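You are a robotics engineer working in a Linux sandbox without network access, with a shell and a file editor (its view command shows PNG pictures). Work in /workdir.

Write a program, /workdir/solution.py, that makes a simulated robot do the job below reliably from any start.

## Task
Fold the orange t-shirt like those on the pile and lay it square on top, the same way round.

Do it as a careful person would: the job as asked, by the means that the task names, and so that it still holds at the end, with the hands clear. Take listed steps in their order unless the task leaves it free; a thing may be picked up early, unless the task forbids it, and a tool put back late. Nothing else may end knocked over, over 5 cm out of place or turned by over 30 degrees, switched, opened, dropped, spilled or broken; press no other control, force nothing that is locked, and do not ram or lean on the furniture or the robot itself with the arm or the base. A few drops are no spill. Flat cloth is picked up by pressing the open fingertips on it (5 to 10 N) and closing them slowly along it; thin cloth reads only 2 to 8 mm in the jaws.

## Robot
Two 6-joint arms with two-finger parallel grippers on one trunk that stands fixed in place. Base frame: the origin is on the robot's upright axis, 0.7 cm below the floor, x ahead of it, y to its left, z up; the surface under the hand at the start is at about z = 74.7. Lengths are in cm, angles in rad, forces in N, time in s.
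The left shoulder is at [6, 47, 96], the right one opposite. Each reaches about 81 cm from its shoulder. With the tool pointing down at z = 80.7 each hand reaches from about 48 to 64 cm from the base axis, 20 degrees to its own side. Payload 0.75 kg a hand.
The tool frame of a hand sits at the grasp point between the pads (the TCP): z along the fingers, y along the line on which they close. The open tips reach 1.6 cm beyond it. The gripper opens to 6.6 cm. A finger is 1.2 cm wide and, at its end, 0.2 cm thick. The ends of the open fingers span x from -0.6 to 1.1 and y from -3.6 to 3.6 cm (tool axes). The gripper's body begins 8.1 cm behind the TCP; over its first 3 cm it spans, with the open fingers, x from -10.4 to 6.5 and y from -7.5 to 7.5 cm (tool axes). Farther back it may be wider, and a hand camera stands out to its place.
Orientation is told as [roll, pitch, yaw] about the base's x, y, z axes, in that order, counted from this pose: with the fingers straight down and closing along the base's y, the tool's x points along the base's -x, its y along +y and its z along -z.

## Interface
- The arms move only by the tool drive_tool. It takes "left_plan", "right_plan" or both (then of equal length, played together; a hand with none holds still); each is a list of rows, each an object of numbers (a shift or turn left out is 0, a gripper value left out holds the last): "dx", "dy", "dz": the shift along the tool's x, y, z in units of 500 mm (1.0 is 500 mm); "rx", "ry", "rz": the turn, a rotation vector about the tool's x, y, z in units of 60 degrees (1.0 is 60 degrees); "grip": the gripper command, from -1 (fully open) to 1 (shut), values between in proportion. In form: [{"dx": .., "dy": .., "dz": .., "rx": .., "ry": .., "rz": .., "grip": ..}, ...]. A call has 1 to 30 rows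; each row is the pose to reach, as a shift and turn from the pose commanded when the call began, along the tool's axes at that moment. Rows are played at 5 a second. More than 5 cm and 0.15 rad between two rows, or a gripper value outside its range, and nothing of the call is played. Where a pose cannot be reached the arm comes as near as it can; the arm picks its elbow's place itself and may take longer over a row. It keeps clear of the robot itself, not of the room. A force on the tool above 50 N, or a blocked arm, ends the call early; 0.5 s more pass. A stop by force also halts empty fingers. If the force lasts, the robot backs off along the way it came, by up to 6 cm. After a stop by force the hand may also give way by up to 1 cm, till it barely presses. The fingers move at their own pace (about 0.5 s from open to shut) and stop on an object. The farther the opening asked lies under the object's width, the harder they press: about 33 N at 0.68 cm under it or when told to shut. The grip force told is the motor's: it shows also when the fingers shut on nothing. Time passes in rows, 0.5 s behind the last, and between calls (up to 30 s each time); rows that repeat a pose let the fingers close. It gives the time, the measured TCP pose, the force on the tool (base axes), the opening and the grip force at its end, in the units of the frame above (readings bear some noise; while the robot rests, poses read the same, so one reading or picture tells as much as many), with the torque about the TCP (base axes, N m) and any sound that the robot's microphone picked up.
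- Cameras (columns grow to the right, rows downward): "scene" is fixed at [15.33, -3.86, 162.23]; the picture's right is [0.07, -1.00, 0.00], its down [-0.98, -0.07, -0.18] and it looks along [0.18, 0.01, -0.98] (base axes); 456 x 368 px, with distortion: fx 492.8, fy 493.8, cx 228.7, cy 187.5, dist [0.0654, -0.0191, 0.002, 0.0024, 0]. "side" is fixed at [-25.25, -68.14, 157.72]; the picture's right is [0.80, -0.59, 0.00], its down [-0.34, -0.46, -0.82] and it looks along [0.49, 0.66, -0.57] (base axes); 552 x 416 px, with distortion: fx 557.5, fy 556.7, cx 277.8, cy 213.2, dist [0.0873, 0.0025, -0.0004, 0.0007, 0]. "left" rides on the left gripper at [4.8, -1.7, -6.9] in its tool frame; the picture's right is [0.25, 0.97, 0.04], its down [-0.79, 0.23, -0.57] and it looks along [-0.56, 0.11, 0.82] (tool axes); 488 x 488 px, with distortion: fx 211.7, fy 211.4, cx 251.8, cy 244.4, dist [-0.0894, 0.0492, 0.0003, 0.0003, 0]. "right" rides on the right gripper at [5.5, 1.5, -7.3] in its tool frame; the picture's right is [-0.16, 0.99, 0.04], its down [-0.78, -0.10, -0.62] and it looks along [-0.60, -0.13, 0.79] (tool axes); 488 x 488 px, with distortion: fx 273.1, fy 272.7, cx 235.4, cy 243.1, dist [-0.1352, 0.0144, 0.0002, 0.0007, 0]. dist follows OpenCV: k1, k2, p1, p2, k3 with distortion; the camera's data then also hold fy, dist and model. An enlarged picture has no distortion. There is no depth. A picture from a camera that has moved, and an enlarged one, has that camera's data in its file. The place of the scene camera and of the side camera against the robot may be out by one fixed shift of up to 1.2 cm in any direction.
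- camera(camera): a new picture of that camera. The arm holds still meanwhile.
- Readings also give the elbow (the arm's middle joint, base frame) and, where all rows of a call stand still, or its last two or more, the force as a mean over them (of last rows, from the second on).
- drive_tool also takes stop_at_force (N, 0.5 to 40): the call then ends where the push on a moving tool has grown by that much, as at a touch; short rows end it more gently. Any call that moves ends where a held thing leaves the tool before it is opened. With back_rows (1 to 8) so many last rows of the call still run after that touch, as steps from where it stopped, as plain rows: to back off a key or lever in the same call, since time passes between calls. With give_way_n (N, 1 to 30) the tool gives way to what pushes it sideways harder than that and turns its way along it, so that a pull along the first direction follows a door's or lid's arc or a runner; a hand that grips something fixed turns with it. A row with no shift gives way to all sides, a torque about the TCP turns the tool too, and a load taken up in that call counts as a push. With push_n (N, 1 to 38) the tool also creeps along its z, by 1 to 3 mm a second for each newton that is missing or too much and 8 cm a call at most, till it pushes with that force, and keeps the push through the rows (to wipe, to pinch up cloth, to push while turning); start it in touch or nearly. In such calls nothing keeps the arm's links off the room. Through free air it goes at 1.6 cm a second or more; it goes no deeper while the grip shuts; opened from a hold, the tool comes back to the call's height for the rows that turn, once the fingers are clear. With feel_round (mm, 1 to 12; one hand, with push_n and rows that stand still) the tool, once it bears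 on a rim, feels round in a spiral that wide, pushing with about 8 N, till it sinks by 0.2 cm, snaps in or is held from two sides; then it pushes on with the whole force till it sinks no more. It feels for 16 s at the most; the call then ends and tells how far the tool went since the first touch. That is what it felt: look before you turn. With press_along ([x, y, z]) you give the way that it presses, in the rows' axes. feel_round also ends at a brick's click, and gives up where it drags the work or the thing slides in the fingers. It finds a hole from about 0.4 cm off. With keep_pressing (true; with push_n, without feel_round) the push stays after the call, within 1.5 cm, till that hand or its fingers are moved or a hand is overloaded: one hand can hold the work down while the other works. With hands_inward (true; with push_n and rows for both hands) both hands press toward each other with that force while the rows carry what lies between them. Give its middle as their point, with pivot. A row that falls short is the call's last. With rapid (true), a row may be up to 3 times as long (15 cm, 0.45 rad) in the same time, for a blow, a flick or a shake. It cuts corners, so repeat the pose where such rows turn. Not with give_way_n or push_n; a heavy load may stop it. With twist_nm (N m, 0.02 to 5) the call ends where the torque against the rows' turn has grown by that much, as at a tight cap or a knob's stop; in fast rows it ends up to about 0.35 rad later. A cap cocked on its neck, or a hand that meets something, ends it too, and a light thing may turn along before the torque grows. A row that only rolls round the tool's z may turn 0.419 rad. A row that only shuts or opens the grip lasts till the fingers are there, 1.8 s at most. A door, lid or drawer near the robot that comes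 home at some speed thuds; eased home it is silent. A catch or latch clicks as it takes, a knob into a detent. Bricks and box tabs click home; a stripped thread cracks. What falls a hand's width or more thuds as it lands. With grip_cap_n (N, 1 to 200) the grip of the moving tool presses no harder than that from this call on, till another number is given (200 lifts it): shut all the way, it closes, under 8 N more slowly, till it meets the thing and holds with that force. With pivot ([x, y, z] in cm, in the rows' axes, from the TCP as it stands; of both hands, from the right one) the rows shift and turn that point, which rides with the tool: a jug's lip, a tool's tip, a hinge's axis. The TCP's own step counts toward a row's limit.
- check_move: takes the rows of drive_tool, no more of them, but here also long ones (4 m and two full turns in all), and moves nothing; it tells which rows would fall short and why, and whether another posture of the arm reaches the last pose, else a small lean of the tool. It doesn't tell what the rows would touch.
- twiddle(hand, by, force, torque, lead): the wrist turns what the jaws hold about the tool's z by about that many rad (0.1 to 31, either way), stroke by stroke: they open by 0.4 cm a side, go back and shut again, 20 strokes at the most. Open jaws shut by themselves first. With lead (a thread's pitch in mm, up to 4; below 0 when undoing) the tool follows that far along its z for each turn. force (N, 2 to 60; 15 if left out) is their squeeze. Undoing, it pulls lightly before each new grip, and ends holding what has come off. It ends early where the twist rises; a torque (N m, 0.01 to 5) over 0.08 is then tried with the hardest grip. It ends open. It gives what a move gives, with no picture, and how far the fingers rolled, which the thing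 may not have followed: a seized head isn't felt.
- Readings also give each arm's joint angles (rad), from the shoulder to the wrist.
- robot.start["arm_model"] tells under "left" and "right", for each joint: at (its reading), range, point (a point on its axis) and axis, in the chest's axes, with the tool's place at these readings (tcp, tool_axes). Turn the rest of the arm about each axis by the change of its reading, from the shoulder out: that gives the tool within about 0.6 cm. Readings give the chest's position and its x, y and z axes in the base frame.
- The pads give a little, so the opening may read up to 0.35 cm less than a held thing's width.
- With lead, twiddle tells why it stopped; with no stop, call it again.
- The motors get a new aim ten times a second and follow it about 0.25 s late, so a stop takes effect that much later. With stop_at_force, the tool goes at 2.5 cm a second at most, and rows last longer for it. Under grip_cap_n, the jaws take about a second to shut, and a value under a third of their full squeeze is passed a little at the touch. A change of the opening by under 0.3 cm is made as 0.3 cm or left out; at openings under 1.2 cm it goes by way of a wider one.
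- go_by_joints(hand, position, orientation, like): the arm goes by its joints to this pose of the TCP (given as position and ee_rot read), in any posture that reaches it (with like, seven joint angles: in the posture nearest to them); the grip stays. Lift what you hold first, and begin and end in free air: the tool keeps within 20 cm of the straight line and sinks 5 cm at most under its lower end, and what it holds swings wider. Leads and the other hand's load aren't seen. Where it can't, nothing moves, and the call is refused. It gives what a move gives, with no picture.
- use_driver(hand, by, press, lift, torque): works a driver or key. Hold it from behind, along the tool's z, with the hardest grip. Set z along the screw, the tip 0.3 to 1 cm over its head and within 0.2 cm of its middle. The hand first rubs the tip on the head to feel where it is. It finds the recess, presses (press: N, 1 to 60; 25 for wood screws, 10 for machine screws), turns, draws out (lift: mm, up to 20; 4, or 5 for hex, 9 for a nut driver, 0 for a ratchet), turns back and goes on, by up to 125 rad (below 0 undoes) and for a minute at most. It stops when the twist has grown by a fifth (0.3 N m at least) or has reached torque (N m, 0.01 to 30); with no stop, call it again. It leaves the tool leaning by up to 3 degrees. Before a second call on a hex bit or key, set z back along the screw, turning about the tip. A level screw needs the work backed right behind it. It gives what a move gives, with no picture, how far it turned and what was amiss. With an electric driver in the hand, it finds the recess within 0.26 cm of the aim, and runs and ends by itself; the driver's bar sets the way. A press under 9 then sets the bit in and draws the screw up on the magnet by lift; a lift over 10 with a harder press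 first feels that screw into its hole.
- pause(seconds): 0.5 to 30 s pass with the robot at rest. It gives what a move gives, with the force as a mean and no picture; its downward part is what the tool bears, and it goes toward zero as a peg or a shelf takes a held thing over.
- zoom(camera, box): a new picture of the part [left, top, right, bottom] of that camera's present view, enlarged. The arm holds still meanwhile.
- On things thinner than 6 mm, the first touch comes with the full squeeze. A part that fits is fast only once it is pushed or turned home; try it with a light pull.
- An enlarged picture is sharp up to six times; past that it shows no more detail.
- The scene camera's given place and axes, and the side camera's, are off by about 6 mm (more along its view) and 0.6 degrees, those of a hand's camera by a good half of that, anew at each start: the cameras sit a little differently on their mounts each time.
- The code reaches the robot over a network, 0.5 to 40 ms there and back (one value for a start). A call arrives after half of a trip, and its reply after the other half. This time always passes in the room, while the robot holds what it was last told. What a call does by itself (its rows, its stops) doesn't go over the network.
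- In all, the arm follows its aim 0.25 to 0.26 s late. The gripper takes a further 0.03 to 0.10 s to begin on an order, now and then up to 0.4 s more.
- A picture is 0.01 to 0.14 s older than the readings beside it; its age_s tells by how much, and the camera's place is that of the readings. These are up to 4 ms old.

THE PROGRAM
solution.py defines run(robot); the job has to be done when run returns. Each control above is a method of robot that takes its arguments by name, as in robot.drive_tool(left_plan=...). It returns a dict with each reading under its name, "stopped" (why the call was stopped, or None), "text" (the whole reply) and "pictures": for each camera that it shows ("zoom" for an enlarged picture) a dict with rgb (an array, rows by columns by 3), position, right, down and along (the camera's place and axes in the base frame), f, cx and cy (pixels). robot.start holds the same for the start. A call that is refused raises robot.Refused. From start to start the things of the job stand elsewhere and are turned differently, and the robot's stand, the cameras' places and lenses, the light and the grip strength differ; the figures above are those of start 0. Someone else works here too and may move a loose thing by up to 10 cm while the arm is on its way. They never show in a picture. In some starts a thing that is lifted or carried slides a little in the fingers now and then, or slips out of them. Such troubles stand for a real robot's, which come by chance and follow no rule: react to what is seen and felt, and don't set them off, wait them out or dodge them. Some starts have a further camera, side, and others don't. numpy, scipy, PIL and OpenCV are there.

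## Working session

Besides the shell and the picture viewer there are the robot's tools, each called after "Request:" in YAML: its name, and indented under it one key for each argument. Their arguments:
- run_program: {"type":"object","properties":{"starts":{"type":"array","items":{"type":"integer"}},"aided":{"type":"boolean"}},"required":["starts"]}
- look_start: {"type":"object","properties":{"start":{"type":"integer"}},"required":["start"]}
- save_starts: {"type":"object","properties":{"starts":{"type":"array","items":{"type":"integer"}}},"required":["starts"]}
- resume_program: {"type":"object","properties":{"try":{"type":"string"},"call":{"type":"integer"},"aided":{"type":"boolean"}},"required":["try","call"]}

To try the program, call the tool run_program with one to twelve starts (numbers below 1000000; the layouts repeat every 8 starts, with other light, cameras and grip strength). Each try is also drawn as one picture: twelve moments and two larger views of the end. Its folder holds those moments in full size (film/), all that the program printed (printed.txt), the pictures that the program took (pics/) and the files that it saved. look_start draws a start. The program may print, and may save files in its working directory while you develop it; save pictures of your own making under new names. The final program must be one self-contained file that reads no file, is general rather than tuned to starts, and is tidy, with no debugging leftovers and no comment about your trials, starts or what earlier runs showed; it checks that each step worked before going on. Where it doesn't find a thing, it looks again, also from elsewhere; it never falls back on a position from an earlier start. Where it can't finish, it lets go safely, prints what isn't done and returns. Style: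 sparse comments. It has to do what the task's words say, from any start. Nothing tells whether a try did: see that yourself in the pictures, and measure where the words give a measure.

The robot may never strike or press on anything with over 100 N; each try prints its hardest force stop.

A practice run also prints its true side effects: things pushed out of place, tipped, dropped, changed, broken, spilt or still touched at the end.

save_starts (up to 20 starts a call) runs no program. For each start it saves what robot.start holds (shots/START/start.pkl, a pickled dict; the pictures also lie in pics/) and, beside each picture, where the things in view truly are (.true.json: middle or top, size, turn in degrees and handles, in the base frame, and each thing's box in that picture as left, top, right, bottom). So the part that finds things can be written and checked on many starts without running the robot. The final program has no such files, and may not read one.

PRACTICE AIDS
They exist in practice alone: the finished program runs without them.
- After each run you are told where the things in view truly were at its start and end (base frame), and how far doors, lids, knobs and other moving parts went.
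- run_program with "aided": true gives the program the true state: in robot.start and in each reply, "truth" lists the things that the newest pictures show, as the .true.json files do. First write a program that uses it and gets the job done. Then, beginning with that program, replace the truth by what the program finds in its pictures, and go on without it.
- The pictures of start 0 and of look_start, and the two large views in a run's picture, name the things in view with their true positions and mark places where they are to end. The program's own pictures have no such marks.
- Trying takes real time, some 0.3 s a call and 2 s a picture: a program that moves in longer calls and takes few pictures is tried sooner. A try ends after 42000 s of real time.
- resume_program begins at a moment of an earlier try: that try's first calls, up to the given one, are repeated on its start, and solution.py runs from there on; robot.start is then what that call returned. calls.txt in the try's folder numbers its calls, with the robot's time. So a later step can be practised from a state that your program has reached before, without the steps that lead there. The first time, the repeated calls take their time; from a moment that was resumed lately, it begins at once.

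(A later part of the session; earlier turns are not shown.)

```bash
cd /workdir/dev; cat shirt.py job.py
```

```text
# Half of the flat shirt: along (from the neck towards the collar's side) and across.
NAPE, NECK, SHOULDER, CUFF, UNDERCUFF, ARMPIT, HEM, HEM_MIDDLE = HALF = np.array(
    [[-1.5, 0], [0, 5.3], [-4.8, 14.7], [-14, 26.3], [-21, 21], [-19.8, 17], [-46.6, 16.5], [-46.6, 0]])


class Pose:
    """Where the shirt lies: its neck, and the heading from the hem to the neck."""

    def __init__(self, x, y, angle):
        self.origin, self.angle, self.axes = np.array([x, y]), angle, frame(angle)

    def world(self, points):
        return self.origin + np.asarray(points) @ self.axes

    def local(self, points):
        return (np.asarray(points) - self.origin) @ self.axes.T


def along(corners, side=1):
    """Points one centimetre apart on a run of the half outline, each with its outward normal."""
    rows = []
    for a, b in zip(corners, corners[1:]):
        count = max(1, int(round(distance(a, b))))
        rows += [[a + (b - a) * (i + .5) / count, unit(b - a)[::-1] * [1, -1]] for i in range(count)]
    return np.array(rows) * [1, side]


def misfit(sight, pose, marks):
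    """Distance of each mark from the outline, the more where the outline faces another way."""
    points, normals = pose.world(marks[:, 0]), marks[:, 1] @ pose.axes
    facing = (sample(sight.depth, points - normals) - sample(sight.depth, points + normals)) / 2
    return np.hypot(sample(sight.depth, points), 2 * (1 - facing))


def refine(sight, pose, marks):
    x = [*pose.origin, pose.angle]
    for noise in (2, .8):
        x = least_squares(lambda x: sample(sight.depth, Pose(*x).world(marks[:, 0])), x, loss='cauchy', f_scale=noise,
                          x_scale=[1, 1, .04], diff_step=1e-3, max_nfev=30).x
    return Pose(*x)


class Side:
    """One side of the shirt, from its hem corner to its cuff; sign is that of its across values."""

    def __init__(self, pose, sign, cuff, hem, sleeve):
        self.pose, self.sign, self.cuff, self.hem, self.sleeve = pose, sign, cuff, hem, sleeve


def find_sides(sight):
    """Stretches of the outline that run straight from a corner to an armpit and on round a sleeve."""
    ring = ndimage.gaussian_filter1d(outline(sight.mask), 2, axis=0, mode='wrap')
    sides = []
    for tip in sight.tips():
        for way in (1, -1):
            run = np.roll(ring, -np.argmin(distance(ring, tip)), 0)[::way]
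            lengths = np.cumsum(distance(run, np.roll(run, 1, 0)))
            run = np.column_stack([np.interp(np.arange(0, 60, .5), lengths, values) for values in run.T])
            seam = run[10:36]
            axis = np.linalg.svd(seam - seam.mean(0))[2][0]
            axes = frame(heading(axis * np.sign(axis @ (seam[-1] - seam[0]))))
            sign = -np.sign(np.sum(sample(sight.depth, seam + axes[1]) - sample(sight.depth, seam - axes[1])))
            corner = seam.mean(0) + axes[0] * ((tip - seam.mean(0)) @ axes[0])
            pose = Pose(*(corner - HEM * [1, sign] @ axes), heading(axes[0]))
            a, c = (pose.local(run) * [1, sign]).T
            top = 44 + np.argmax((c + .25 * a)[44:105])
            armpit = np.argmax(c[42:74] - c[32:64] > 3) + 32
            straight = np.ptp(c[10:36]) < 1.5 and -5 < c[0] - HEM[1] < 2.5
            sleeve = c[armpit + 10] - c[armpit] > 3 and top - armpit < 44 and 21 < c[top] < 33 and -28 < a[top] < -7
            if straight and sleeve and all(distance(run[top], s.cuff) > 4 or s.sign != sign for s in sides):
                sides.append(Side(pose, sign, run[top], tip, run[top + 10]))
    return sides


class Body:
    """A shirt whose hem and both side seams lie flat; lists hold its left and its right part, seen from the hem."""

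    def __init__(self, sight, pose):
        self.pose = pose
        ring = outline(sight.mask)
        a, c = pose.local(ring).T
        self.hems = [ring[np.argmax(s * c - a - 99 * (a > -36))] for s in (1, -1)]
        self.cuffs = [ring[np.argmax(s * c + .25 * a - 99 * (a < -28))] for s in (1, -1)]
        self.spans = abs(pose.local(self.cuffs)[:, 1])
        self.sleeves_out = self.spans.min() > 23
        shoulders = np.concatenate([along([NECK, SHOULDER], s) for s in (1, -1)])
        self.lacking = -sample(sight.depth, pose.world(shoulders[:, 0])).reshape(2, -1).mean(1)
        self.collar_out = self.lacking.max() < 2.5


def find_body(sight):
    """The flat body between two corners that lie a hem's width apart, or None."""
    marks = np.concatenate([along([ARMPIT - [6, 0], HEM, HEM_MIDDLE], s) for s in (1, -1)])
    poses = []
    for left, right in permutations(sight.tips(), 2):
        if 27 < distance(left, right) < 39:
            angle = heading(left - right) - np.pi / 2
            poses.append(refine(sight, Pose(*(left + right) / 2 - HEM[0] * frame(angle)[0], angle), marks))
    shares = [np.mean(misfit(sight, pose, marks) < 1.5) for pose in poses]
    sight.share = max(shares, default=0)  #D
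    return Body(sight, poses[np.argmax(shares)]) if max(shares, default=0) > .6 else None
STATIONS = ((34, 21, 119, -.035), (37.5, 20, 120, .15), (41, 19, 120, .34))
PILE_STATIONS = ((44, 44, 120, .3), (36, 46, 119, 0))
SEARCH_STATIONS = ((54, 36, 118, .45), (48, 13, 116, .4))
FOLDED = Block((0, 0), 0, 21.5, 19.5, 5.6)
THIN = .12
BITE = 3.9


class Failed(Exception):
    """The job cannot be finished."""


class Setback(Exception):
    """A step did not work; the shirt has to be looked at anew."""


class Missed(Setback):
    """A pinch caught nothing; the shirt still lies as it did."""


def expect(condition, trouble, kind=Setback):
    if not condition:
        raise kind(trouble)


class Bench:
    """Looking at the table, and the ways in which the hands handle cloth on it."""

    def __init__(self, robot):
        self.robot, self.rig = robot, Rig(robot)
        self.hands = self.left, self.right = self.rig.hands
        self.pile, self.covered = None, False
        self.count = 0; self.truth = {}  #D

    def tiles(self, camera):
        rows, columns = self.robot.start['pictures'][camera]['rgb'].shape[:2]
        w, h = columns // 2 + 6, rows // 2 + 6
        boxes = [[u, v, u + w, v + h] for v in ((0, rows - h) if camera == 'scene' else (0,)) for u in (0, columns - w)]
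        replies = [self.robot.zoom(camera=camera, box=box) for box in boxes]
        self.truth.update({(t['name'], round(t['top_z']) if 'folded' in t['name'] else 0): t for r in replies for t in r.get('truth') or []})  #D
        return [reply['pictures']['zoom'] for reply in replies]

    def park(self, hands):
        routes = {}
        for hand in hands:
            raised, home = at(hand.pos, max(hand.pos[2], 100)), np.array([30, 45 * hand.side, 112])
            routes[hand] = [(raised, None), ((raised + home) / 2, upright(hand.outward(raised))), (home, DOWN, OPEN)]
        if not self.rig.move(routes):
            for hand in hands:
                hand.pos, hand.rot = routes[hand][-1][:2]
        for hand in hands:
            self.rig.settle(hand)

    def shoot(self, further):
        self.truth = {}  #D
        self.park(self.hands)
        views = [View(self.tiles('scene'))]
        for station in STATIONS + further:
            x, y, z, tilt = station
            hands = [self.right] if station in PILE_STATIONS else self.hands
            self.rig.move({h: [((x, y * h.side, z), upright(0, tilt))] for h in hands}, rest=1)
            views += [View(self.tiles(h.name), (h.seen_pos, h.seen_rot)) for h in hands]
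        return views

    def survey(self):
        """Line the cameras up, find the table by sight and touch, and find the pile."""
        self.known = views = self.shoot(PILE_STATIONS)
        z, links = register(views, [], 74.7, 2)
        self.table = find_table(views, np.concatenate([pairs[:, 0] for _, _, pairs in links]))
        self.top = polygon(self.table)
        for view in views:
            view.classify(z, self.top)
        self.z = self.touch(views, z)
        log('table z %.2f stereo %.2f' % (self.z, z), self.table.round(0).tolist())  #D
        self.rig.floor = self.z - .6
        links = register(views, [], self.z, .1, rough=False)[1]
        log('links', [sum(len(p) for a, b, p in links if v in (a, b)) for v in views])  #D
        return self.interpret(views, 'survey')

    def touch(self, views, z):
        room = ndimage.distance_transform_edt(self.top & ~np.any([v.cloth for v in views], 0)) / SCALE
        hand = self.left
        spot = GRID.reshape(-1, 2)[np.argmax(np.minimum(room, 10) - .3 * abs(distance(GRID, hand.shoulder[:2]) - 46) - 9 * (GRID[..., 0] < 32))]
        self.rig.move({hand: [(at(spot, z + 20), DOWN), (at(spot, z + TIP + 4), DOWN)]})
        for _ in range(4):
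            self.rig.move({hand: [(at(spot, z + TIP - 5), DOWN)]}, step=.5, stop_at_force=6)
            height = hand.seen_pos[2]
            self.rig.move({hand: [(hand.pos - .4 * UP, DOWN)]})
            if hand.seen_pos[2] > height - .25:
                self.rig.move({hand: [(at(spot, z + 20), DOWN)]})
                return height - TIP
        raise Failed('the table was not felt')

    def look(self, tag, further=()):
        views = self.shoot(further)
        for view, known in zip(views, self.known):
            view.error = known.error
        register(views[len(self.known):], self.known, self.z, .01)
        return self.interpret(views, tag)

    def glance(self, tag):
        """A look with the fixed camera alone, while the hands stay where they are."""
        view = View(self.tiles('scene'))
        view.error = self.known[0].error
        view.classify(self.z, self.top)
        sight = Sight([view], self.z, self.top, self.pile)
        self.dump(sight, tag)  #D
        return sight

    def interpret(self, views, tag):
        for view in views:
            view.classify(self.z, self.top)
        pile = follow_block(views, self.z, self.pile) if self.covered else find_block(views, self.z, FOLDED, self.pile and self.pile.centre)
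        if pile and (not self.pile or self.pile.guessed or distance(pile.centre, self.pile.centre) > 1.5 or len(views) >= len(self.known)):
            self.pile = pile
            log('pile', pile.centre, round(np.degrees(pile.angle)), np.array([pile.length, pile.width, pile.height]))  #D
        sight = Sight(views, self.z, self.top, self.pile)
        missing = 'pile' if not self.pile or self.pile.guessed else 'shirt' if sight.area < 100 and not self.covered else None
        if self.pile: self.dump(sight, tag)  #D
        if missing and len(views) <= len(self.known):
            return self.look(tag, PILE_STATIONS + SEARCH_STATIONS)
        expect(not missing, f'the {missing} was not found', Failed)
        return sight

    def dump(self, sight, tag):  #D
        self.count += 1; V = sight.views  #D
        self.tee = self.truth.get(('orange t-shirt', 0)); t = self.tee or {}  #D
        log('LOOK', self.count, tag, 'area %.0f' % sight.area, t.get('own_corners'), t.get('neck'), t.get('lies_open'), 'real %.0f' % (time.time() - T0))  #D
        slabs = sorted((t for t in self.truth.values() if 'folded' in t['name']), key=lambda t: -t['top_z']); log(' slabs', [t['centre'][:2] for t in slabs])  #D
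        if self.covered and slabs and t: P = Pose(*slabs[0]['centre'][:2], self.pile.angle); log(' true', P.local(np.array(t['corners'])[:, :2]).round(1).tolist(), 'pile', P.local(np.array(slabs[0]['corners'])[:, :2]).round(1).tolist(), 'neck', P.local(t['neck'][:2]), 'thick %.1f' % (t['top_z'] - slabs[0]['top_z']))  #D
        pack = [([{k: (cv2.imencode('.jpg', v, [cv2.IMWRITE_JPEG_QUALITY, 96])[1] if k == 'rgb' else v) for k, v in tile.items()} for tile in v.tiles], v.tool, v.error) for v in V]  #D
        pickle.dump(dict(views=pack, z=self.z, table=self.table, pile=self.pile.__dict__, truth=list(self.truth.values()), mask=np.packbits(sight.mask)), open('look%02d_%s.pkl' % (self.count, tag), 'wb'))  #D
        W = [v.seen * (1 / (1 + (distance(GRID, v.origin[:2]) / (v.origin[2] - self.z) * 3) ** 2)) ** 4 * (v.rgb.max(2) > 40) for v in V]  #D
        im = (sum(v.rgb * w[..., None] for v, w in zip(V, W)) / np.maximum(sum(W), 1e-12)[..., None]).clip(0, 255).astype('u1')  #D
        cv2.imwrite('look%02d_%s.jpg' % (self.count, tag), im[..., ::-1])  #D

    def snap(self, tag, camera, point, size):  #D
        c = self.robot.camera(camera=camera)['pictures'][camera]; d = np.asarray(point) - c['position']; w = d @ c['along']  #D
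        u, v, r = c['cx'] + c['f'] * (d @ c['right']) / w, c['cy'] + c['f'] * (d @ c['down']) / w, min(c['f'] * size / 2 / abs(w), 180)  #D
        u, v = np.clip(u, r, c['rgb'].shape[1] - r), np.clip(v, r, c['rgb'].shape[0] - r)  #D
        im = self.robot.zoom(camera=camera, box=[int(u - r), int(v - r), int(u + r), int(v + r)])['pictures']['zoom']['rgb']  #D
        self.count += 1; cv2.imwrite('snap%02d_%s.jpg' % (self.count, tag), (im if camera in ('scene', 'side') else im[::-1, ::-1])[..., ::-1])  #D

    def watch(self, hand, eye, target):  #D
        d = np.subtract(target, eye); far = distance(hand.pos, eye) > 1  #D
        if far: self.rig.move({hand: [(at(eye, 104), upright(heading(d), .3), OPEN), (eye, upright(heading(d), np.pi / 2 + np.arcsin(unit(d)[2]) - .1))]})  #D

    def peek(self, tag): pass  #D

    def rim_at(self, first, second, axis, value):
        a, b = self.table[first], self.table[second]
        return (a + (value - a[axis]) * (b - a) / (b - a)[axis])[1 - axis]

    def near_edge(self, *ys):
        return max(self.rim_at(0, 3, 1, y) for y in ys)

    def far_edge(self, y):
        return self.rim_at(1, 2, 1, y)

    def left_edge(self, x):
        return self.rim_at(3, 2, 0, x)

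    @property
    def pile_edge(self):
        return self.pile.corners()[:, 1].max()

    def carry(self, *stages, **options):
        """Move hands that hold cloth through stages, each of which has a pose for every hand."""
        expect(self.rig.move({h: [stage[h] for stage in stages] for h in stages[0]}, **options), 'an arm could not follow')
        self.check_hold(stages[0])

    def check_hold(self, hands, kind=Setback):
        expect(all(h.gap > THIN for h in hands), 'a hand has no hold of the cloth', kind)

    def pinch(self, grips, gap=4.6, rots=None):
        """grips: for each hand the spot where its fingers are to meet, and the way in which one of them sweeps there."""
        rots, sweeps, above = dict(rots or {}), {}, {}
        for hand, (spot, way) in grips.items():
            farthest = max(spot, spot - gap / 2 * way, key=lambda p: distance(p, hand.shoulder[:2]))
            rot = rots.setdefault(hand, hand.pinching(at(farthest, self.z), heading(way)))
            log('pinch', hand.name, spot, round(np.degrees(heading(way))), None if rot is None else np.degrees(Rot.from_matrix(rot @ DOWN.T).as_euler('xyz')).round())  #D
            expect(rot is not None, 'the cloth is out of reach')
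            sweeps[hand] = gap / 2 * at(rot[:2, 1] * (1 if rot[:2, 1] @ way > 0 else -1), -abs(rot[2, 1]))
            above[hand] = at(spot, self.z) - sweeps[hand] - (TIP + .9) * rot[:, 2]
        routes = {h: [(above[h] + 14 * UP, rots[h], opening(gap)), (above[h] + 2.8 * UP, rots[h])] for h in grips}
        expect(self.rig.move(routes, rest=1), 'an arm could not get to the cloth')
        self.rig.steer({h: (above[h], rots[h]) for h in grips})
        self.press([{h: (h.pos + t * sweeps[h], h.rot, opening((1 - t) * gap)) for h in grips} for t in (0, 0, *np.linspace(0, 1, 7), 1)], 6)
        self.check_hold(grips, Missed)

    def press(self, rows, force):
        before = {h: h.seen_pos - h.pos for h in rows[0]}
        if self.rig.play(rows, push_n=force):
            for hand in before:
                hand.pos = hand.pos + hand.rot[:, 2] * (.2 - (hand.lag + before[hand]) @ hand.rot[:, 2])
                hand.adrift = True

    def slide(self, hand, start, end, height):
        """Slide folded cloth from one pose to another, with the open fingertips pressed on its middle."""
        spin = wrap(end.angle - start.angle)
        yaw = hand.outward((start.origin + end.origin) / 2)
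        first, last = ({hand: (at(p.origin, self.z + height + TIP), upright(yaw + s * spin), OPEN)} for p, s in ((start, -.5), (end, .5)))
        pos, rot = first[hand][:2]
        expect(self.rig.move({hand: [(pos + 12 * UP, rot, OPEN), (pos + 3.5 * UP, rot)]}, rest=1), 'an arm could not get to the cloth')
        self.rig.steer({hand: (pos + .5 * UP, rot)})
        offset = hand.pos - pos - 1.2 * UP
        rows = [row[hand] for row in [first] * 3 + between(first, last, 1.8, .1)]
        self.press([{hand: (pos + offset, hand.reaching(pos + offset, rot, .3), OPEN)} for pos, rot, _ in rows], 4)
        self.peek('slid')  #D
        self.rig.move({hand: [(hand.pos - at(hand.lag, -3), None), (hand.pos - at(hand.lag, -12), None)]}, step=2)

    def let_go(self, hands, gap=4.5):
        self.rig.move({h: [(None, None, opening(gap)), (None, None), (h.pos + 10 * UP, None)] for h in hands})
```

```bash
cd /workdir/dev; cat unfold.py fold.py
```

```text
HANG = 55


class Spreader(Bench):
    """Getting the shirt to lie open and face down."""

    def grip_at(self, sight, tip):
        way = sight.inward(tip)
        return tip + BITE * way, way

    def berth(self):
        """The pose in which the shirt is folded: where both hands reach it, clear of the pile."""
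        y = max(41, self.pile_edge - HEM[0] + 6.5)
        return Pose(max(self.near_edge(y, y + HEM[0]) + 10, 38.5), y, np.pi / 2)

    def trail(self, hand, sight, tip):
        """Lift the shirt by one tip and lower it halfway, so that its lowest tip lies free; gives the way it went."""
        self.pinch({hand: self.grip_at(sight, tip)}, gap=5.6)
        y = np.clip(self.pile_edge + 14, -3, 8)
        if hand is self.left:
            start, way = np.array([max(self.near_edge(y) + 16, 40), y]), np.array([0, 1])
        else:
            start, way = np.array([max(self.near_edge(y) + 6, 32), y]), np.array([1, 0])
        rot = upright(hand.outward(start))
        self.carry(*({hand: pose} for pose in (
            (hand.pos + 22 * UP, upright(hand.yaw)), (at(start, self.z + HANG + 6), rot), (None, None),
            (at(start, self.z + HANG - 1), rot), (at(start + 25 * way, self.z + HANG - 24), rot))))
        return way

    def drop(self, hand, way):
        self.carry({hand: (at(hand.pos[:2] + (12 if hand is self.left else 0) * way, self.z + 9), None)})
        self.let_go([hand], JAWS)
        self.lead = -way

    def take_pair(self):
        """Note how the hands are turned against the line between them; gives that line's turn."""
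        angle = heading(self.left.pos - self.right.pos) - np.pi / 2
        for hand in self.hands:
            hand.turned = np.clip(wrap(hand.yaw - angle + hand.side * .6), -1.1, 1.1) - hand.side * .6
        return wrap(angle)

    def pair(self, xs, ys, heights):
        """Poses of both hands with their fingertips at these places over the table."""
        places = np.broadcast_arrays(xs, ys, heights)
        return {h: (np.array([x, y, self.z + TIP + height]), upright(h.turned)) for h, x, y, height in zip(self.hands, *places)}

    def spread(self, hand, sight, tip):
        """Hold the shirt by this tip and by the one that then hangs lowest, and lay it down taut."""
        other = self.right if hand is self.left else self.left
        self.park([other])
        way = self.trail(hand, sight, tip)
        sight = self.glance('trail')
        tip = min(sight.tips(), key=lambda p: p @ way)
        if other.spare(tip) < 0 or distance(tip, hand.pos[:2]) < 14:
            return self.drop(hand, way)
        self.pinch({other: self.grip_at(sight, tip)}, gap=5.6)
        self.take_pair()
        y = min(max(self.pile_edge + 31, 10), self.left_edge(32) - 29)
        near = max(self.near_edge(y - 25, y + 25), 23) + 6
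        apart = np.array([.5, -.5])
        self.carry({hand: (None, None), other: (other.pos + 14 * UP, None)}, self.pair(near + 26, y + 36 * apart, 34))
        for span in np.arange(40, 58, 3.5):
            self.carry(self.pair(near + 26, y + span * apart, 34))
            reached = distance(self.left.seen_pos, self.right.seen_pos)
            log('span %.1f reached %.1f' % (span, reached))  #D
            if span - reached > 2.6:
                break
        ys = y + (reached - 1) * apart
        self.carry(self.pair(near + 30, ys, 31), self.pair(near + 7, ys, 6.5), self.pair(near, ys, 1.8))
        self.let_go(self.hands)
        self.lead = np.array([1, 0])

    def turn_over(self, sight, side):
        """Hang the shirt from a cuff and a hem corner and lay it away, so that its other side lies near and flat."""
        self.pinch({self.left: self.grip_at(sight, side.cuff), self.right: self.grip_at(sight, side.hem)}, gap=5.2)
        angle = self.take_pair()
        ys = self.berth().origin[1] + np.array([CUFF[0], HEM[0] + 2.5])
        near, far = max(self.near_edge(ys[0]) + 3, 28), min(self.far_edge(ys[0]) - 4, 70)
        centre, half = np.array([45, ys.mean()]), np.ptp(ys) / 2 * frame(angle / 2)[1]
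        raised = {h: (h.pos + 16 * UP, upright(h.yaw)) for h in self.hands}
        midway = {h: (at(centre + h.side * half, self.z + 40), upright(h.outward(centre))) for h in self.hands}
        hung = self.pair(near, ys, [51, 42])
        self.carry(raised, midway, self.pair(near + 8, ys, [54, 45]), hung, hung, hung)
        self.peek('hung')  #D
        self.carry(self.pair([far - 8, far - 12], ys, [12, 6]), self.pair([far, far - 8], ys, 3))
        self.let_go(self.hands)
        self.lead = np.array([0, -1])

    def within_reach(self, sight, side):
        spare = min(h.spare(tip + 2.5 * sight.inward(tip)) for h, tip in zip(self.hands, (side.cuff, side.hem)))
        return spare > 0 and unit(side.cuff - side.hem)[1] > .17

    def lies_open(self, sight, side):
        return side.sign > 0 and abs(side.pose.angle - np.pi / 2) < .6 and sight.area > 1200 and not sight.face_up

    def loosen(self, sight, sides):
        """One step towards a side that both hands can take."""
        sleeves = [s.sleeve for s in sides if self.left.spare(s.sleeve) > 0]
        if sleeves:
            return self.spread(self.left, sight, sleeves[0])
        tips = [t for t in sight.tips() if max(h.spare(t + 2.5 * sight.inward(t)) for h in self.hands) > 0]
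        if not tips:
            raise Failed('the shirt lies out of reach')
        if self.lead is None:
            tip = next((t for t in tips if self.left.spare(t) > 0), tips[0])
            hand = self.left if self.left.spare(tip) > 0 else max(self.hands, key=lambda h: h.spare(tip))
            return self.drop(hand, self.trail(hand, sight, tip))
        tip = max(tips[:5], key=lambda t: t @ self.lead)
        self.spread(self.right if distance(tip, self.right.shoulder[:2]) < 70 else self.left, sight, tip)
class Folder(Spreader):
    """Folding the open shirt: both sides in, then the hem up to the collar."""

    def side_grips(self, sight, pose, sign, cuff):
        """Where the hands pinch the cuff and the hem corner of one side."""
        out = sign * pose.axes[1]
        hem = sight.edge(pose.world([-35, 13 * sign]), -pose.axes[0])
        corner = sight.edge(hem + 2 * pose.axes[0] - 3 * out, out)
        return {h: (p - max(BITE, 28.1 - p[0]) * out, -out) for h, p in zip(self.hands, (cuff, corner))}

    def fold_over(self, creases, targets, heights, way, rots):
        """Carry the pinched edges over their creases to the targets, and wipe them flat there."""
        mirror = np.eye(3) - 2 * np.outer(at(way, 0), at(way, 0))
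        rots = {h: h.reaching(at(xy, self.z + TIP + 2), mirror @ rot * [1, -1, 1]) for h, xy, rot in zip(self.hands, targets, rots)}
        tops = np.add(heights, .9 * distance(creases, targets) - .5)
        for spots, levels, rounds in ((creases, tops, 2), (targets, heights, 2)):
            self.rig.steer({h: (at(xy, self.z + level) - TIP * rots[h][:, 2], rots[h])
                            for h, xy, level in zip(self.hands, spots, levels)}, rounds, step=2, rest=1)
            self.check_hold(self.hands)
            self.peek('over')  #D
        self.rig.move({h: [(h.pos + at(.3 * way, 0), None, opening(2.5)), (h.pos + at(4.5 * way, 1), None)] for h in self.hands}, step=.9)
        self.peek('wiped')  #D
        self.rig.move({h: [(h.pos + 10 * UP, None)] for h in self.hands})

    def fold_side(self, pose, sign, held, lines, heights):
        """held: the pinched points of the open shirt; lines: how far from its middle the crease is to run at each."""
        held = held + np.array([[1.9, 0], [-.3, 0]])
        creases = [pose.world([a, sign * line]) for (a, _), line in zip(held, lines)]
        targets = [pose.world([a, sign * (2 * line + .6) - c]) for (a, c), line in zip(held, lines)]
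        log('fold side', sign, np.array(held).tolist(), lines, np.array(targets).tolist())  #D
        self.fold_over(creases, targets, heights, -sign * pose.axes[1], [h.rot for h in self.hands])

    def fold_near(self, sight, side):
        """Take the near side, lay the shirt out afresh towards the robot and fold that side in."""
        grips = self.side_grips(sight, side.pose, 1, side.cuff)
        self.pinch(grips)
        held = np.array([CUFF - [-1, distance(grips[self.left][0], side.cuff)], [HEM[0] + 2, HEM[1] - BITE]])
        for hand in self.hands:
            hand.turned = wrap(hand.yaw - side.pose.angle + np.pi / 2)
        pose = self.berth()
        x, ys = pose.origin[0], pose.world(held)[:, 1]
        far = min(self.far_edge(ys[0]) - 3, 71)
        hung = self.pair([far, 65], ys, [51, 42])
        self.carry({h: (h.pos + [4, 0, 14], None) for h in self.hands}, self.pair(54, ys, [53, 44]), hung, hung)
        self.peek('hung')  #D
        self.carry(self.pair([far - 9, 62], ys, [40, 31]), self.pair([x - 6, x - 1], ys, [17, 9]))
        self.rig.steer(self.pair([x - 17, x - 10], ys, [11, 5]), 1, step=2)
        self.peek('dragged')  #D
        self.rig.steer(self.pair([x - 17, x - 11], ys, [5, 2.5]), 1, step=2)
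        sight = self.glance('laid')
        marks = along([ARMPIT, HEM, HEM - [0, 8]], -1)
        pose = refine(sight, pose, marks)
        log('laid', pose.origin, np.degrees(pose.angle), 'wanted', self.berth().origin, misfit(sight, pose, marks).round(1))  #D
        self.fold_side(pose, 1, held, (9.8, 7.1), (2, 1.9))
        return pose

    def fold_far(self, pose):
        sight = self.look('near')
        body = np.concatenate([along([NAPE, NECK]), along([NAPE, NECK, SHOULDER], -1), along([ARMPIT, HEM, HEM_MIDDLE], -1)])
        pose = refine(sight, pose, body)
        near = sight.sides_at(pose, range(-42, -5, 3))[:, 0]
        log('half', pose.origin, np.degrees(pose.angle), 'near', near, 'fit', np.mean(misfit(sight, pose, body) < 1.5), sight.face_up)  #D
        expect(not sight.face_up and np.mean(misfit(sight, pose, body) < 1.5) > .7, 'the shirt does not lie flat')
        expect(5.5 < near.min() and near.max() < 12.5, 'the near side is not folded straight')
        cuff = max((sight.edge(pose.world([a, 0]), -pose.axes[1]) for a in range(-18, -12)), key=lambda p: -p @ pose.axes[1])
        grips = self.side_grips(sight, pose, -1, cuff)
        self.pinch(grips)
        for hand in self.hands:
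            hand.turned = hand.yaw
        chest = near[-6:].mean()
        line = 8 + (8.9 - chest) / 2
        self.fold_side(pose, -1, [pose.local(grips[h][0]) for h in self.hands], (line, line - 1.2), (2.7, 2.1))
        return pose, chest

    def pinch_hem(self, pose, held):
        """The hands stand back to back, and lean so that the outer fingers scrape the table and catch every layer."""
        spots, way, rots = pose.world(held), pose.axes[0], {}
        for hand, spot, yaw, tilts in zip(self.hands, spots, (-1.5 * np.pi, -np.pi / 2), ((-.34, -.4, -.46), (0, .07, .14, .2))):
            options = (upright(pose.angle + yaw - hand.side * skew, tilt) @ turn([.12 * hand.side, 0, 0])
                       for skew in np.arange(.1, .9, .1) for tilt in tilts)
            rots[hand] = hand.first_to_reach(at(spot - 2.8 * way * (hand is self.left), self.z), options)
        self.rig.move({self.left: [((32, 20, self.z + 26), upright(-1.7))]})
        self.pinch({h: (spot, way) for h, spot in zip(self.hands, spots)}, 5.6, rots)
        return [rots[h] @ turn([-.12 * h.side, 0, 0]) for h in self.hands]

    def fold_hem(self, pose, chest):
        sight = self.look('far')
        places = np.arange(-43, -5)
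        slope, offset = np.polyfit(places[9:] + 20, sight.sides_at(pose, places[9:]).mean(1), 1)
        pose = Pose(*pose.world([-20, offset]), pose.angle + .6 * slope)
        pose = Pose(*pose.world([sight.ends_at(pose, np.arange(-7, 8), 0)[:, 0].reshape(3, 5).max(1)[::2].mean(), 0]), pose.angle)
        edges = sight.sides_at(pose, places)
        widths = edges[:, 0] - edges[:, 1]
        across = edges[1:4].mean(0) + [-2.8, 2.8]
        hems = sight.ends_at(pose, across, -30)[:, 1]
        log('strip', pose.origin, np.degrees(pose.angle), 'widths', widths[::3], 'middles', edges.mean(1)[::3], 'hems', hems, 'chest', chest)  #D
        expect(abs(widths[-18:].mean() - 18) < 3.5 and abs(widths[2:] - 18).max() < 4.5, 'the sides are not folded to width')
        held, way = np.column_stack([hems + 3.7, across]), pose.axes[0]
        rots = self.pinch_hem(pose, held)
        self.peek('hem')  #D
        held[:, 1] += .5, -.5
        ends = np.column_stack([-1 - 3.7 + hems.mean() - hems, held[:, 1] - across.mean() + edges[-18:].mean()])
        # The right hand reaches the collar only once the strip has been drawn along by its raised hem.
        rise, slack = 22, 10.2
        pull = next(d for d in np.arange(2, 99, .5) if self.right.spare(pose.world(ends[1] - [d + slack, 0])) > -.5
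                    or self.left.spare(pose.world(held[0] - [d, 0])) < -3 or pose.world([-26 - d - slack, 0])[1] < self.pile_edge)

        def raised(shift):
            goals = {}
            for hand, spot, rot in zip(self.hands, pose.world(held + [shift, 0]), rots):
                rot = hand.reaching(at(spot, self.z + rise + TIP), rot)
                goals[hand] = at(spot, self.z + rise) - TIP * rot[:, 2], rot
            return goals
        self.carry(raised(slack - 2), step=2.5)
        self.rig.steer(raised(-pull), step=2)
        self.peek('drawn')  #D
        drawn = np.mean([p[0] - pose.local(h.fingertips[:2])[0] for h, p in zip(self.hands, held)]) + slack
        n0 = self.tee['neck']; self.glance('drawn'); log('drawn', drawn, 'pull', pull, 'true', distance(n0, self.tee['neck']), [h.fingertips[2] - self.z for h in self.hands])  #D
        pose = Pose(*pose.world([-drawn, 0]), pose.angle)
        self.fold_over(pose.world((held + ends) / 2), pose.world(ends), (3.4, 3.4), way, rots)
        return pose
```

```bash
cd /workdir/dev; cat stack.py main.py; cat build.sh summ.sh m2.py
```

```text
PILE_GYRATION = 7.7
PUSH_TILTS = (*np.arange(.4, .9, .02), *np.arange(.38, .2, -.02))


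class Stacker(Folder):
    """Bringing the pile to where both hands reach it, laying the folded shirt on it and pushing it back."""

    def packet(self, sight, pose):
        """Pose of the middle of the folded shirt's crease, the shirt's length, and its width at the crease."""
        pose = Pose(*middle(sight.mask), pose.angle)
        places = np.arange(-7, 8)
        for _ in range(2):
            sides, ends = sight.sides_at(pose, places), sight.ends_at(pose, places, 0)
            skew = (np.polyfit(places, sides.mean(1), 1)[0] - np.polyfit(places, ends[:, 1], 1)[0]) / 2
            pose = Pose(*pose.world([0, sides.mean()]), pose.angle + skew)
        length, widths = np.percentile(ends[:, 0], 80) - ends[:, 1].mean(), sides[:, 0] - sides[:, 1]
        log('packet', pose.origin, np.degrees(pose.angle), 'size %.1f %.1f' % (length, widths.mean()), 'fill %.2f' % (sight.area / length / widths.mean()), ends.T[:, ::2].round(1).tolist(), sides.T[:, ::2].round(1).tolist(), self.tee and (self.tee['corners'], self.tee['top_z'] - self.z))  #D
        expect(abs(length - 1 - self.pile.length) < 3 and abs(widths.mean() - self.pile.width) < 2.8
               and .85 < sight.area / length / widths.mean() < 1.06, 'the shirt is not folded to size')
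        return Pose(*pose.world([ends[:, 1].mean(), sides[:4].mean()]), pose.angle), length, widths[:4].mean()

    def push_course(self, goal):
        """Poses of the pile on an arc towards the goal, and the pose, in the pile's frame, of the fingers that drive it so."""
        pile = self.pile
        shift = distance(goal.origin, pile.centre)
        spin = np.clip(wrap(goal.angle - pile.angle), -.09 * shift, .09 * shift)
        course, length = heading(goal.origin - pile.centre) - spin / 2, shift / np.sinc(spin / 2 / np.pi)
        way, across = frame(course - pile.angle)
        lines = np.outer(np.array([-2.9, 2.9]) - PILE_GYRATION ** 2 * spin / length, across)
        depths = (np.array([pile.length, pile.width]) / 2 + np.sign(way) * lines) / np.maximum(abs(way), 1e-6)
        contacts = lines - np.outer(depths.min(1), way)
        poses = [Pose(*pile.centre + t * length * np.sinc(t * spin / 2 / np.pi) * frame(course + t * spin / 2)[0], pile.angle + t * spin)
                 for t in np.linspace(0, 1, int(length / 1.5) + 2)]
        return poses, Pose(*contacts.mean(0), heading(contacts[1] - contacts[0]) - np.pi / 2)

    def push_pile(self, goal):
        """Push low against the pile's side with the open fingers, as far as one hand can."""
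        poses, fingers = self.push_course(goal)
        routes = {}
        for hand in self.hands:
            route = routes[hand] = []
            flip = abs(wrap(poses[len(poses) // 2].angle + fingers.angle - hand.outward(self.pile.centre))) > 1.9
            for pose, gap in [(poses[0], 3.2), *((pose, -1.6) for pose in poses)]:
                spot, yaw = at(pose.world(fingers.world([-gap, 0])), self.z + 1.4), pose.angle + fingers.angle
                rot = hand.first_to_reach(spot, (upright(yaw, tilt) @ turn(flip * np.pi * UP) for tilt in PUSH_TILTS))
                if rot is None or spot[0] < 24:
                    break
                route.append((spot - TIP * rot[:, 2], rot))
        hand = max(self.hands, key=lambda h: len(routes[h]))
        log('push', self.pile.centre, round(np.degrees(self.pile.angle)), 'to', goal.origin, round(np.degrees(goal.angle)), 'fingers', fingers.origin, round(np.degrees(fingers.angle)), len(poses), [len(r) - 1 for r in routes.values()])  #D
        if len(routes[hand]) < 3:
            return False
        (start, rot), *route = routes[hand]
        self.rig.move({hand: [(at(start, self.z + 26), upright(hand.outward(start)), OPEN), (start + 13 * UP, rot), (start + 3 * UP, rot)]}, rest=1)
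        self.rig.steer({hand: (start, rot)})
        self.rig.move({hand: [(pos + hand.lag * UP, rot) for pos, rot in route]})
        self.rig.steer({hand: route[-1]})
        self.peek('pushed')  #D
        back = hand.pos - hand.lag * [1, 1, 0] - at(3.5 * frame(poses[len(route) - 1].angle + fingers.angle)[0], -1)
        self.rig.move({hand: [(back, None), (back + 15 * UP, None)]})
        self.pile = self.pile.moved(poses[len(route) - 1])
        return True

    def slide_pile(self, goal):
        pile = self.pile
        beyond = Pose(*goal.origin + 2.5 * unit(goal.origin - pile.centre), goal.angle + .1 * wrap(goal.angle - pile.angle))
        self.slide(self.right, Pose(*pile.centre, pile.angle), beyond, pile.height)
        self.pile = pile.moved(goal)

    def bring_together(self, pose):
        """Slide the folded shirt and the pile side by side before the robot."""
        stand = Pose(max(self.near_edge(3, -32) + 12.5, 41), -7, 0)
        for _ in range(5):
            crease, length, width = self.packet(self.look('packet', () if self.home else PILE_STATIONS), pose)
            self.home = self.home or Pose(*self.pile.centre, self.pile.angle)
            shirt_there = distance(crease.origin, [37.5, 11]) < 2 and abs(wrap(crease.angle - np.pi / 2)) < .15
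            pile_there = distance(self.pile.centre, stand.origin) < 3 and abs(wrap(self.pile.angle)) < .2
            if shirt_there and pile_there:
                return crease, length, width
            if not shirt_there:
                pose = Pose(*[37.5, 11 + length / 2] + unit([37.5, 11] - crease.origin), np.pi / 2)
                self.slide(self.left, Pose(*crease.world([length / 2, 0]), crease.angle), pose, 2.2)
            if not pile_there:
                self.slide_pile(stand)
        raise Setback('the shirt and the pile could not be brought together')

    def return_pile(self):
        home = self.home
        if self.covered and self.pile.centre[1] > -14 and self.push_pile(Pose(self.pile.centre[0], max(home.origin[1], -21), 0)):
            self.look('pushed', PILE_STATIONS)
        for _ in range(4):
            if distance(home.origin, self.pile.centre) < 1.5:
                break
            if not self.covered:
                self.slide_pile(home)
            elif not self.push_pile(home):
                break
            self.look('pushed', PILE_STATIONS)
        log('home', home.origin, np.degrees(home.angle))  #D
        return distance(home.origin, self.pile.centre) < 4.5 and abs(wrap(home.angle - self.pile.angle)) < .45

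    def holding(self, xy, height, facing, lean, span, tilts=(.4, .4)):
        """Poses of both hands with their fingertips on either side of xy, tilted so that their bodies keep apart."""
        goals, across = {}, at(frame(facing)[1], 0)
        for hand, tilt in zip(self.hands, tilts):
            tips = at(xy, self.z + height) + hand.side * span / 2 * across
            rot = hand.reaching(tips + TIP * UP, turn(-lean * across) @ upright(facing - hand.side * np.pi / 2, tilt))
            goals[hand] = tips - TIP * rot[:, 2], rot
        return goals

    def lay_on_pile(self, pose):
        """The shirt hangs from both ends of its crease; drawn back over the pile, it comes to lie face up."""
        crease, length, width = self.bring_together(pose)
        pile, facing, span, drop = self.pile, crease.angle - np.pi, max(width - 6, 12.4), length - 2.3
        self.rig.move({self.left: [((44, 24, self.z + 26), upright(-1.7))]})
        self.pinch({h: (crease.world([3, -h.side * span / 2]), crease.axes[0]) for h in self.hands}, 6,
                   {h: rot for h, (_, rot) in self.holding(crease.origin, 0, facing, -.22, span, (.34, .52)).items()})
        tips = crease.local([h.fingertips[:2] for h in self.hands])[:, 1]
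        span, aside = np.ptp(tips), -tips.mean()
        log('span', span, 'aside', aside)  #D

        def over(place, height, lean):
            return self.holding(pile.centre + [place, aside] @ pile.axes, pile.height + height, pile.angle, lean, span)
        high, edge, first = pile.height + drop + 6, pile.length / 2, [*crease.world([2, 0]), facing + .3]
        self.carry(self.holding(crease.world([8, 0]), 15, facing, -.1, span, (.34, .52)), self.holding(first, high, first[2], 0, span), step=2.5)
        self.peek('lifted')  #D
        path = np.linspace(first, [*pile.centre + (edge + 5.5) * pile.axes[0], pile.angle], 5)[1:]
        self.carry(*(self.holding(p, high, p[2], 0, span) for p in path), step=2.5)
        self.rig.steer(over(edge + 5.5, drop - 2.5, 0), step=2, rest=1)
        self.check_hold(self.hands)
        self.peek('above')  #D
        self.covered = True
        self.rig.steer(over(edge - 7, drop - 2.7, .2), 1, step=1.5)
        self.rig.steer(over(edge - 15, drop - 8, .25), 1, step=1.5)
        self.peek('half')  #D
        self.rig.steer(over(.4 - drop / 2, 2.5, .25), step=1.5)
        self.peek('lain')  #D
        self.rig.move({h: [(None, None, opening(4)), (h.pos - 4 * h.rot[:, 2] - at(pile.axes[0], 0), None)] for h in self.hands}, step=1)
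        self.rig.move({h: [(h.pos + 10 * UP, None)] for h in self.hands})

    def overhang(self):
        """How far cloth juts out over the pile: for each of two places on the left, the right, the collar's end and the crease."""
        pile = self.pile
        views = self.look('top').views
        level = self.z + pile.height + .8
        for view in views:
            view.classify(level, self.top)
        sight, pose = Sight(views, level, polygon(pile.corners())), Pose(*pile.centre, pile.angle)
        over = np.concatenate([abs(sight.sides_at(pose, (5, -6))).T - pile.width / 2, abs(sight.ends_at(pose, (5, -5), 0)).T - pile.length / 2])
        log('overhang', over.round(1).tolist(), 'lime', [pose.local(p).round(1).tolist() for v in views for p, r in limes(v, level, 2.5)])  #D
        return over
class Job(Stacker):
    def __init__(self, robot):
        super().__init__(robot)
        self.lead = self.home = None

    def release(self):
        """Open both hands, after setting down what they still carry."""
        holder = next((h for h in self.hands if h.grip > .9 and h.gap > THIN and h.seen_pos[2] > self.z + 16), None)
        others = [h for h in self.hands if h is not holder]
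        self.let_go(others, JAWS)
        self.park(others)
        if holder:
            spot = (42, 26) if holder is self.left else (40, 8)
            rot = upright(holder.outward(spot))
            self.rig.move({holder: [(at(holder.pos, self.z + 45), None), (at(spot, self.z + 45), rot), (at(spot, self.z + 9), rot)]})
            self.let_go([holder], JAWS)
            self.park([holder])

    def insist(self, step, *arguments):
        """Repeat a step whose pinch came up empty."""
        for _ in range(2):
            try:
                return step(*arguments)
            except Missed:
                log('MISSED')  #D
                self.release()
        return step(*arguments)

    def advance(self, sight):
        """Take the shirt one step on; True once it lies on the pile."""
        sides = find_sides(sight)
        handy = [s for s in sides if self.within_reach(sight, s)]
        ready = [s for s in handy if self.lies_open(sight, s)]
        log('SIDES', [(s.sign, round(np.degrees(s.pose.angle)), s.cuff.round().tolist(), s.hem.round().tolist(), s in handy) for s in sides], 'up', sight.face_up)  #D
        if ready:
            pose = self.fold_near(sight, ready[0])
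            pose, chest = self.insist(self.fold_far, pose)
            self.insist(self.lay_on_pile, self.insist(self.fold_hem, pose, chest))
            self.overhang()
        elif handy:
            self.turn_over(sight, handy[0])
        else:
            self.loosen(sight, sides)
        return bool(ready)

    def work(self):
        sight = self.survey()
        for _ in range(24):
            try:
                if self.advance(sight):
                    return expect(self.return_pile(), 'the pile is not back in its place', Failed)
            except (Setback, self.robot.Refused) as trouble:
                log('SETBACK', trouble)  #D
                self.release()
                self.covered, self.lead = False, None
                if self.home and self.return_pile():
                    self.home = None
            sight = self.look('open')
            if time.time() - T0 > LIMIT: raise Failed('out of time')  #D
        raise Failed('the shirt is not folded')


def run(robot):
    job = Job(robot)
    try:
        job.work()
        log('DONE')  #D
    except (Failed, Setback, robot.Refused) as trouble:
        job.release()
        print('Not done:', trouble)
        log('FAILED', trouble)  #D
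    except Exception: import traceback; log(traceback.format_exc()); print(traceback.format_exc()[-150:])  #D
    pickle.dump(TRACK, open('track.pkl', 'wb')); log('real', time.time() - T0)  #D
LIMIT = 3600  #D
#!/bin/bash
cd /workdir/dev
for f in "$@"; do cat $f.py; echo; echo; done > ../solution.py
python3 -m py_compile ../solution.py && wc -l ../solution.py; rm -rf ../__pycache__
#!/bin/bash
for k in $(ls -d /workdir/runs/$1*); do echo $(basename $k | sed 's/.*start//'): $(awk '/^LOOK/{printf "%s ", ($3=="open"||$3=="survey")? $5 : $3} /^SETBACK|^MISSED|^FAILED|^DONE|Error/{printf "[%s] ", $0} /^real/{printf "%.0fmin", $2/60}' $k/log.txt); done
exec(open('/workdir/dev/off.py').read())
import re,ast
run,starts,pat,sc,cols=sys.argv[1],sys.argv[2].split(','),sys.argv[3],float(sys.argv[4]),int(sys.argv[5])
rows=[]
for k in starts:
    d=glob.glob(f'/workdir/runs/{run}_start{k}')[0]; L=open(d+'/log.txt').read().split('\nLOOK ')[1:]; ims=[]
    for blk in L:
        n,tag=blk.split()[:2]; f='look%02d_%s'%(int(n),tag)
        if not re.search(pat,f): continue
        im=cv2.imread(f'{d}/{f}.jpg')
        m=re.search(r'^SIDES (\[.*\]) up',blk,re.M)
        if m:
            for s in eval(m.group(1)): line(im,np.array(s[2:4]),(0,255,0) if s[4] else (255,255,255),False)
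        for h,x,y,a in re.findall(r'^pinch (\w+) \[ *(\S+) +(\S+?) *\] (\S+)',blk,re.M):
            p=np.array([float(x),float(y)]); c=(255,0,0) if h=='left' else (255,255,0); dot(im,p,c,4); line(im,np.array([p,p-5*frame(np.radians(float(a)))[0]]),c)
        text(im,f'{k} {n}'); ims.append(im)
    rows+=ims[:cols]+[ims[0]*0]*(cols-len(ims)) if os.environ.get('ROWS') else ims
sheet(rows,cols,sc,(52,-22))
```

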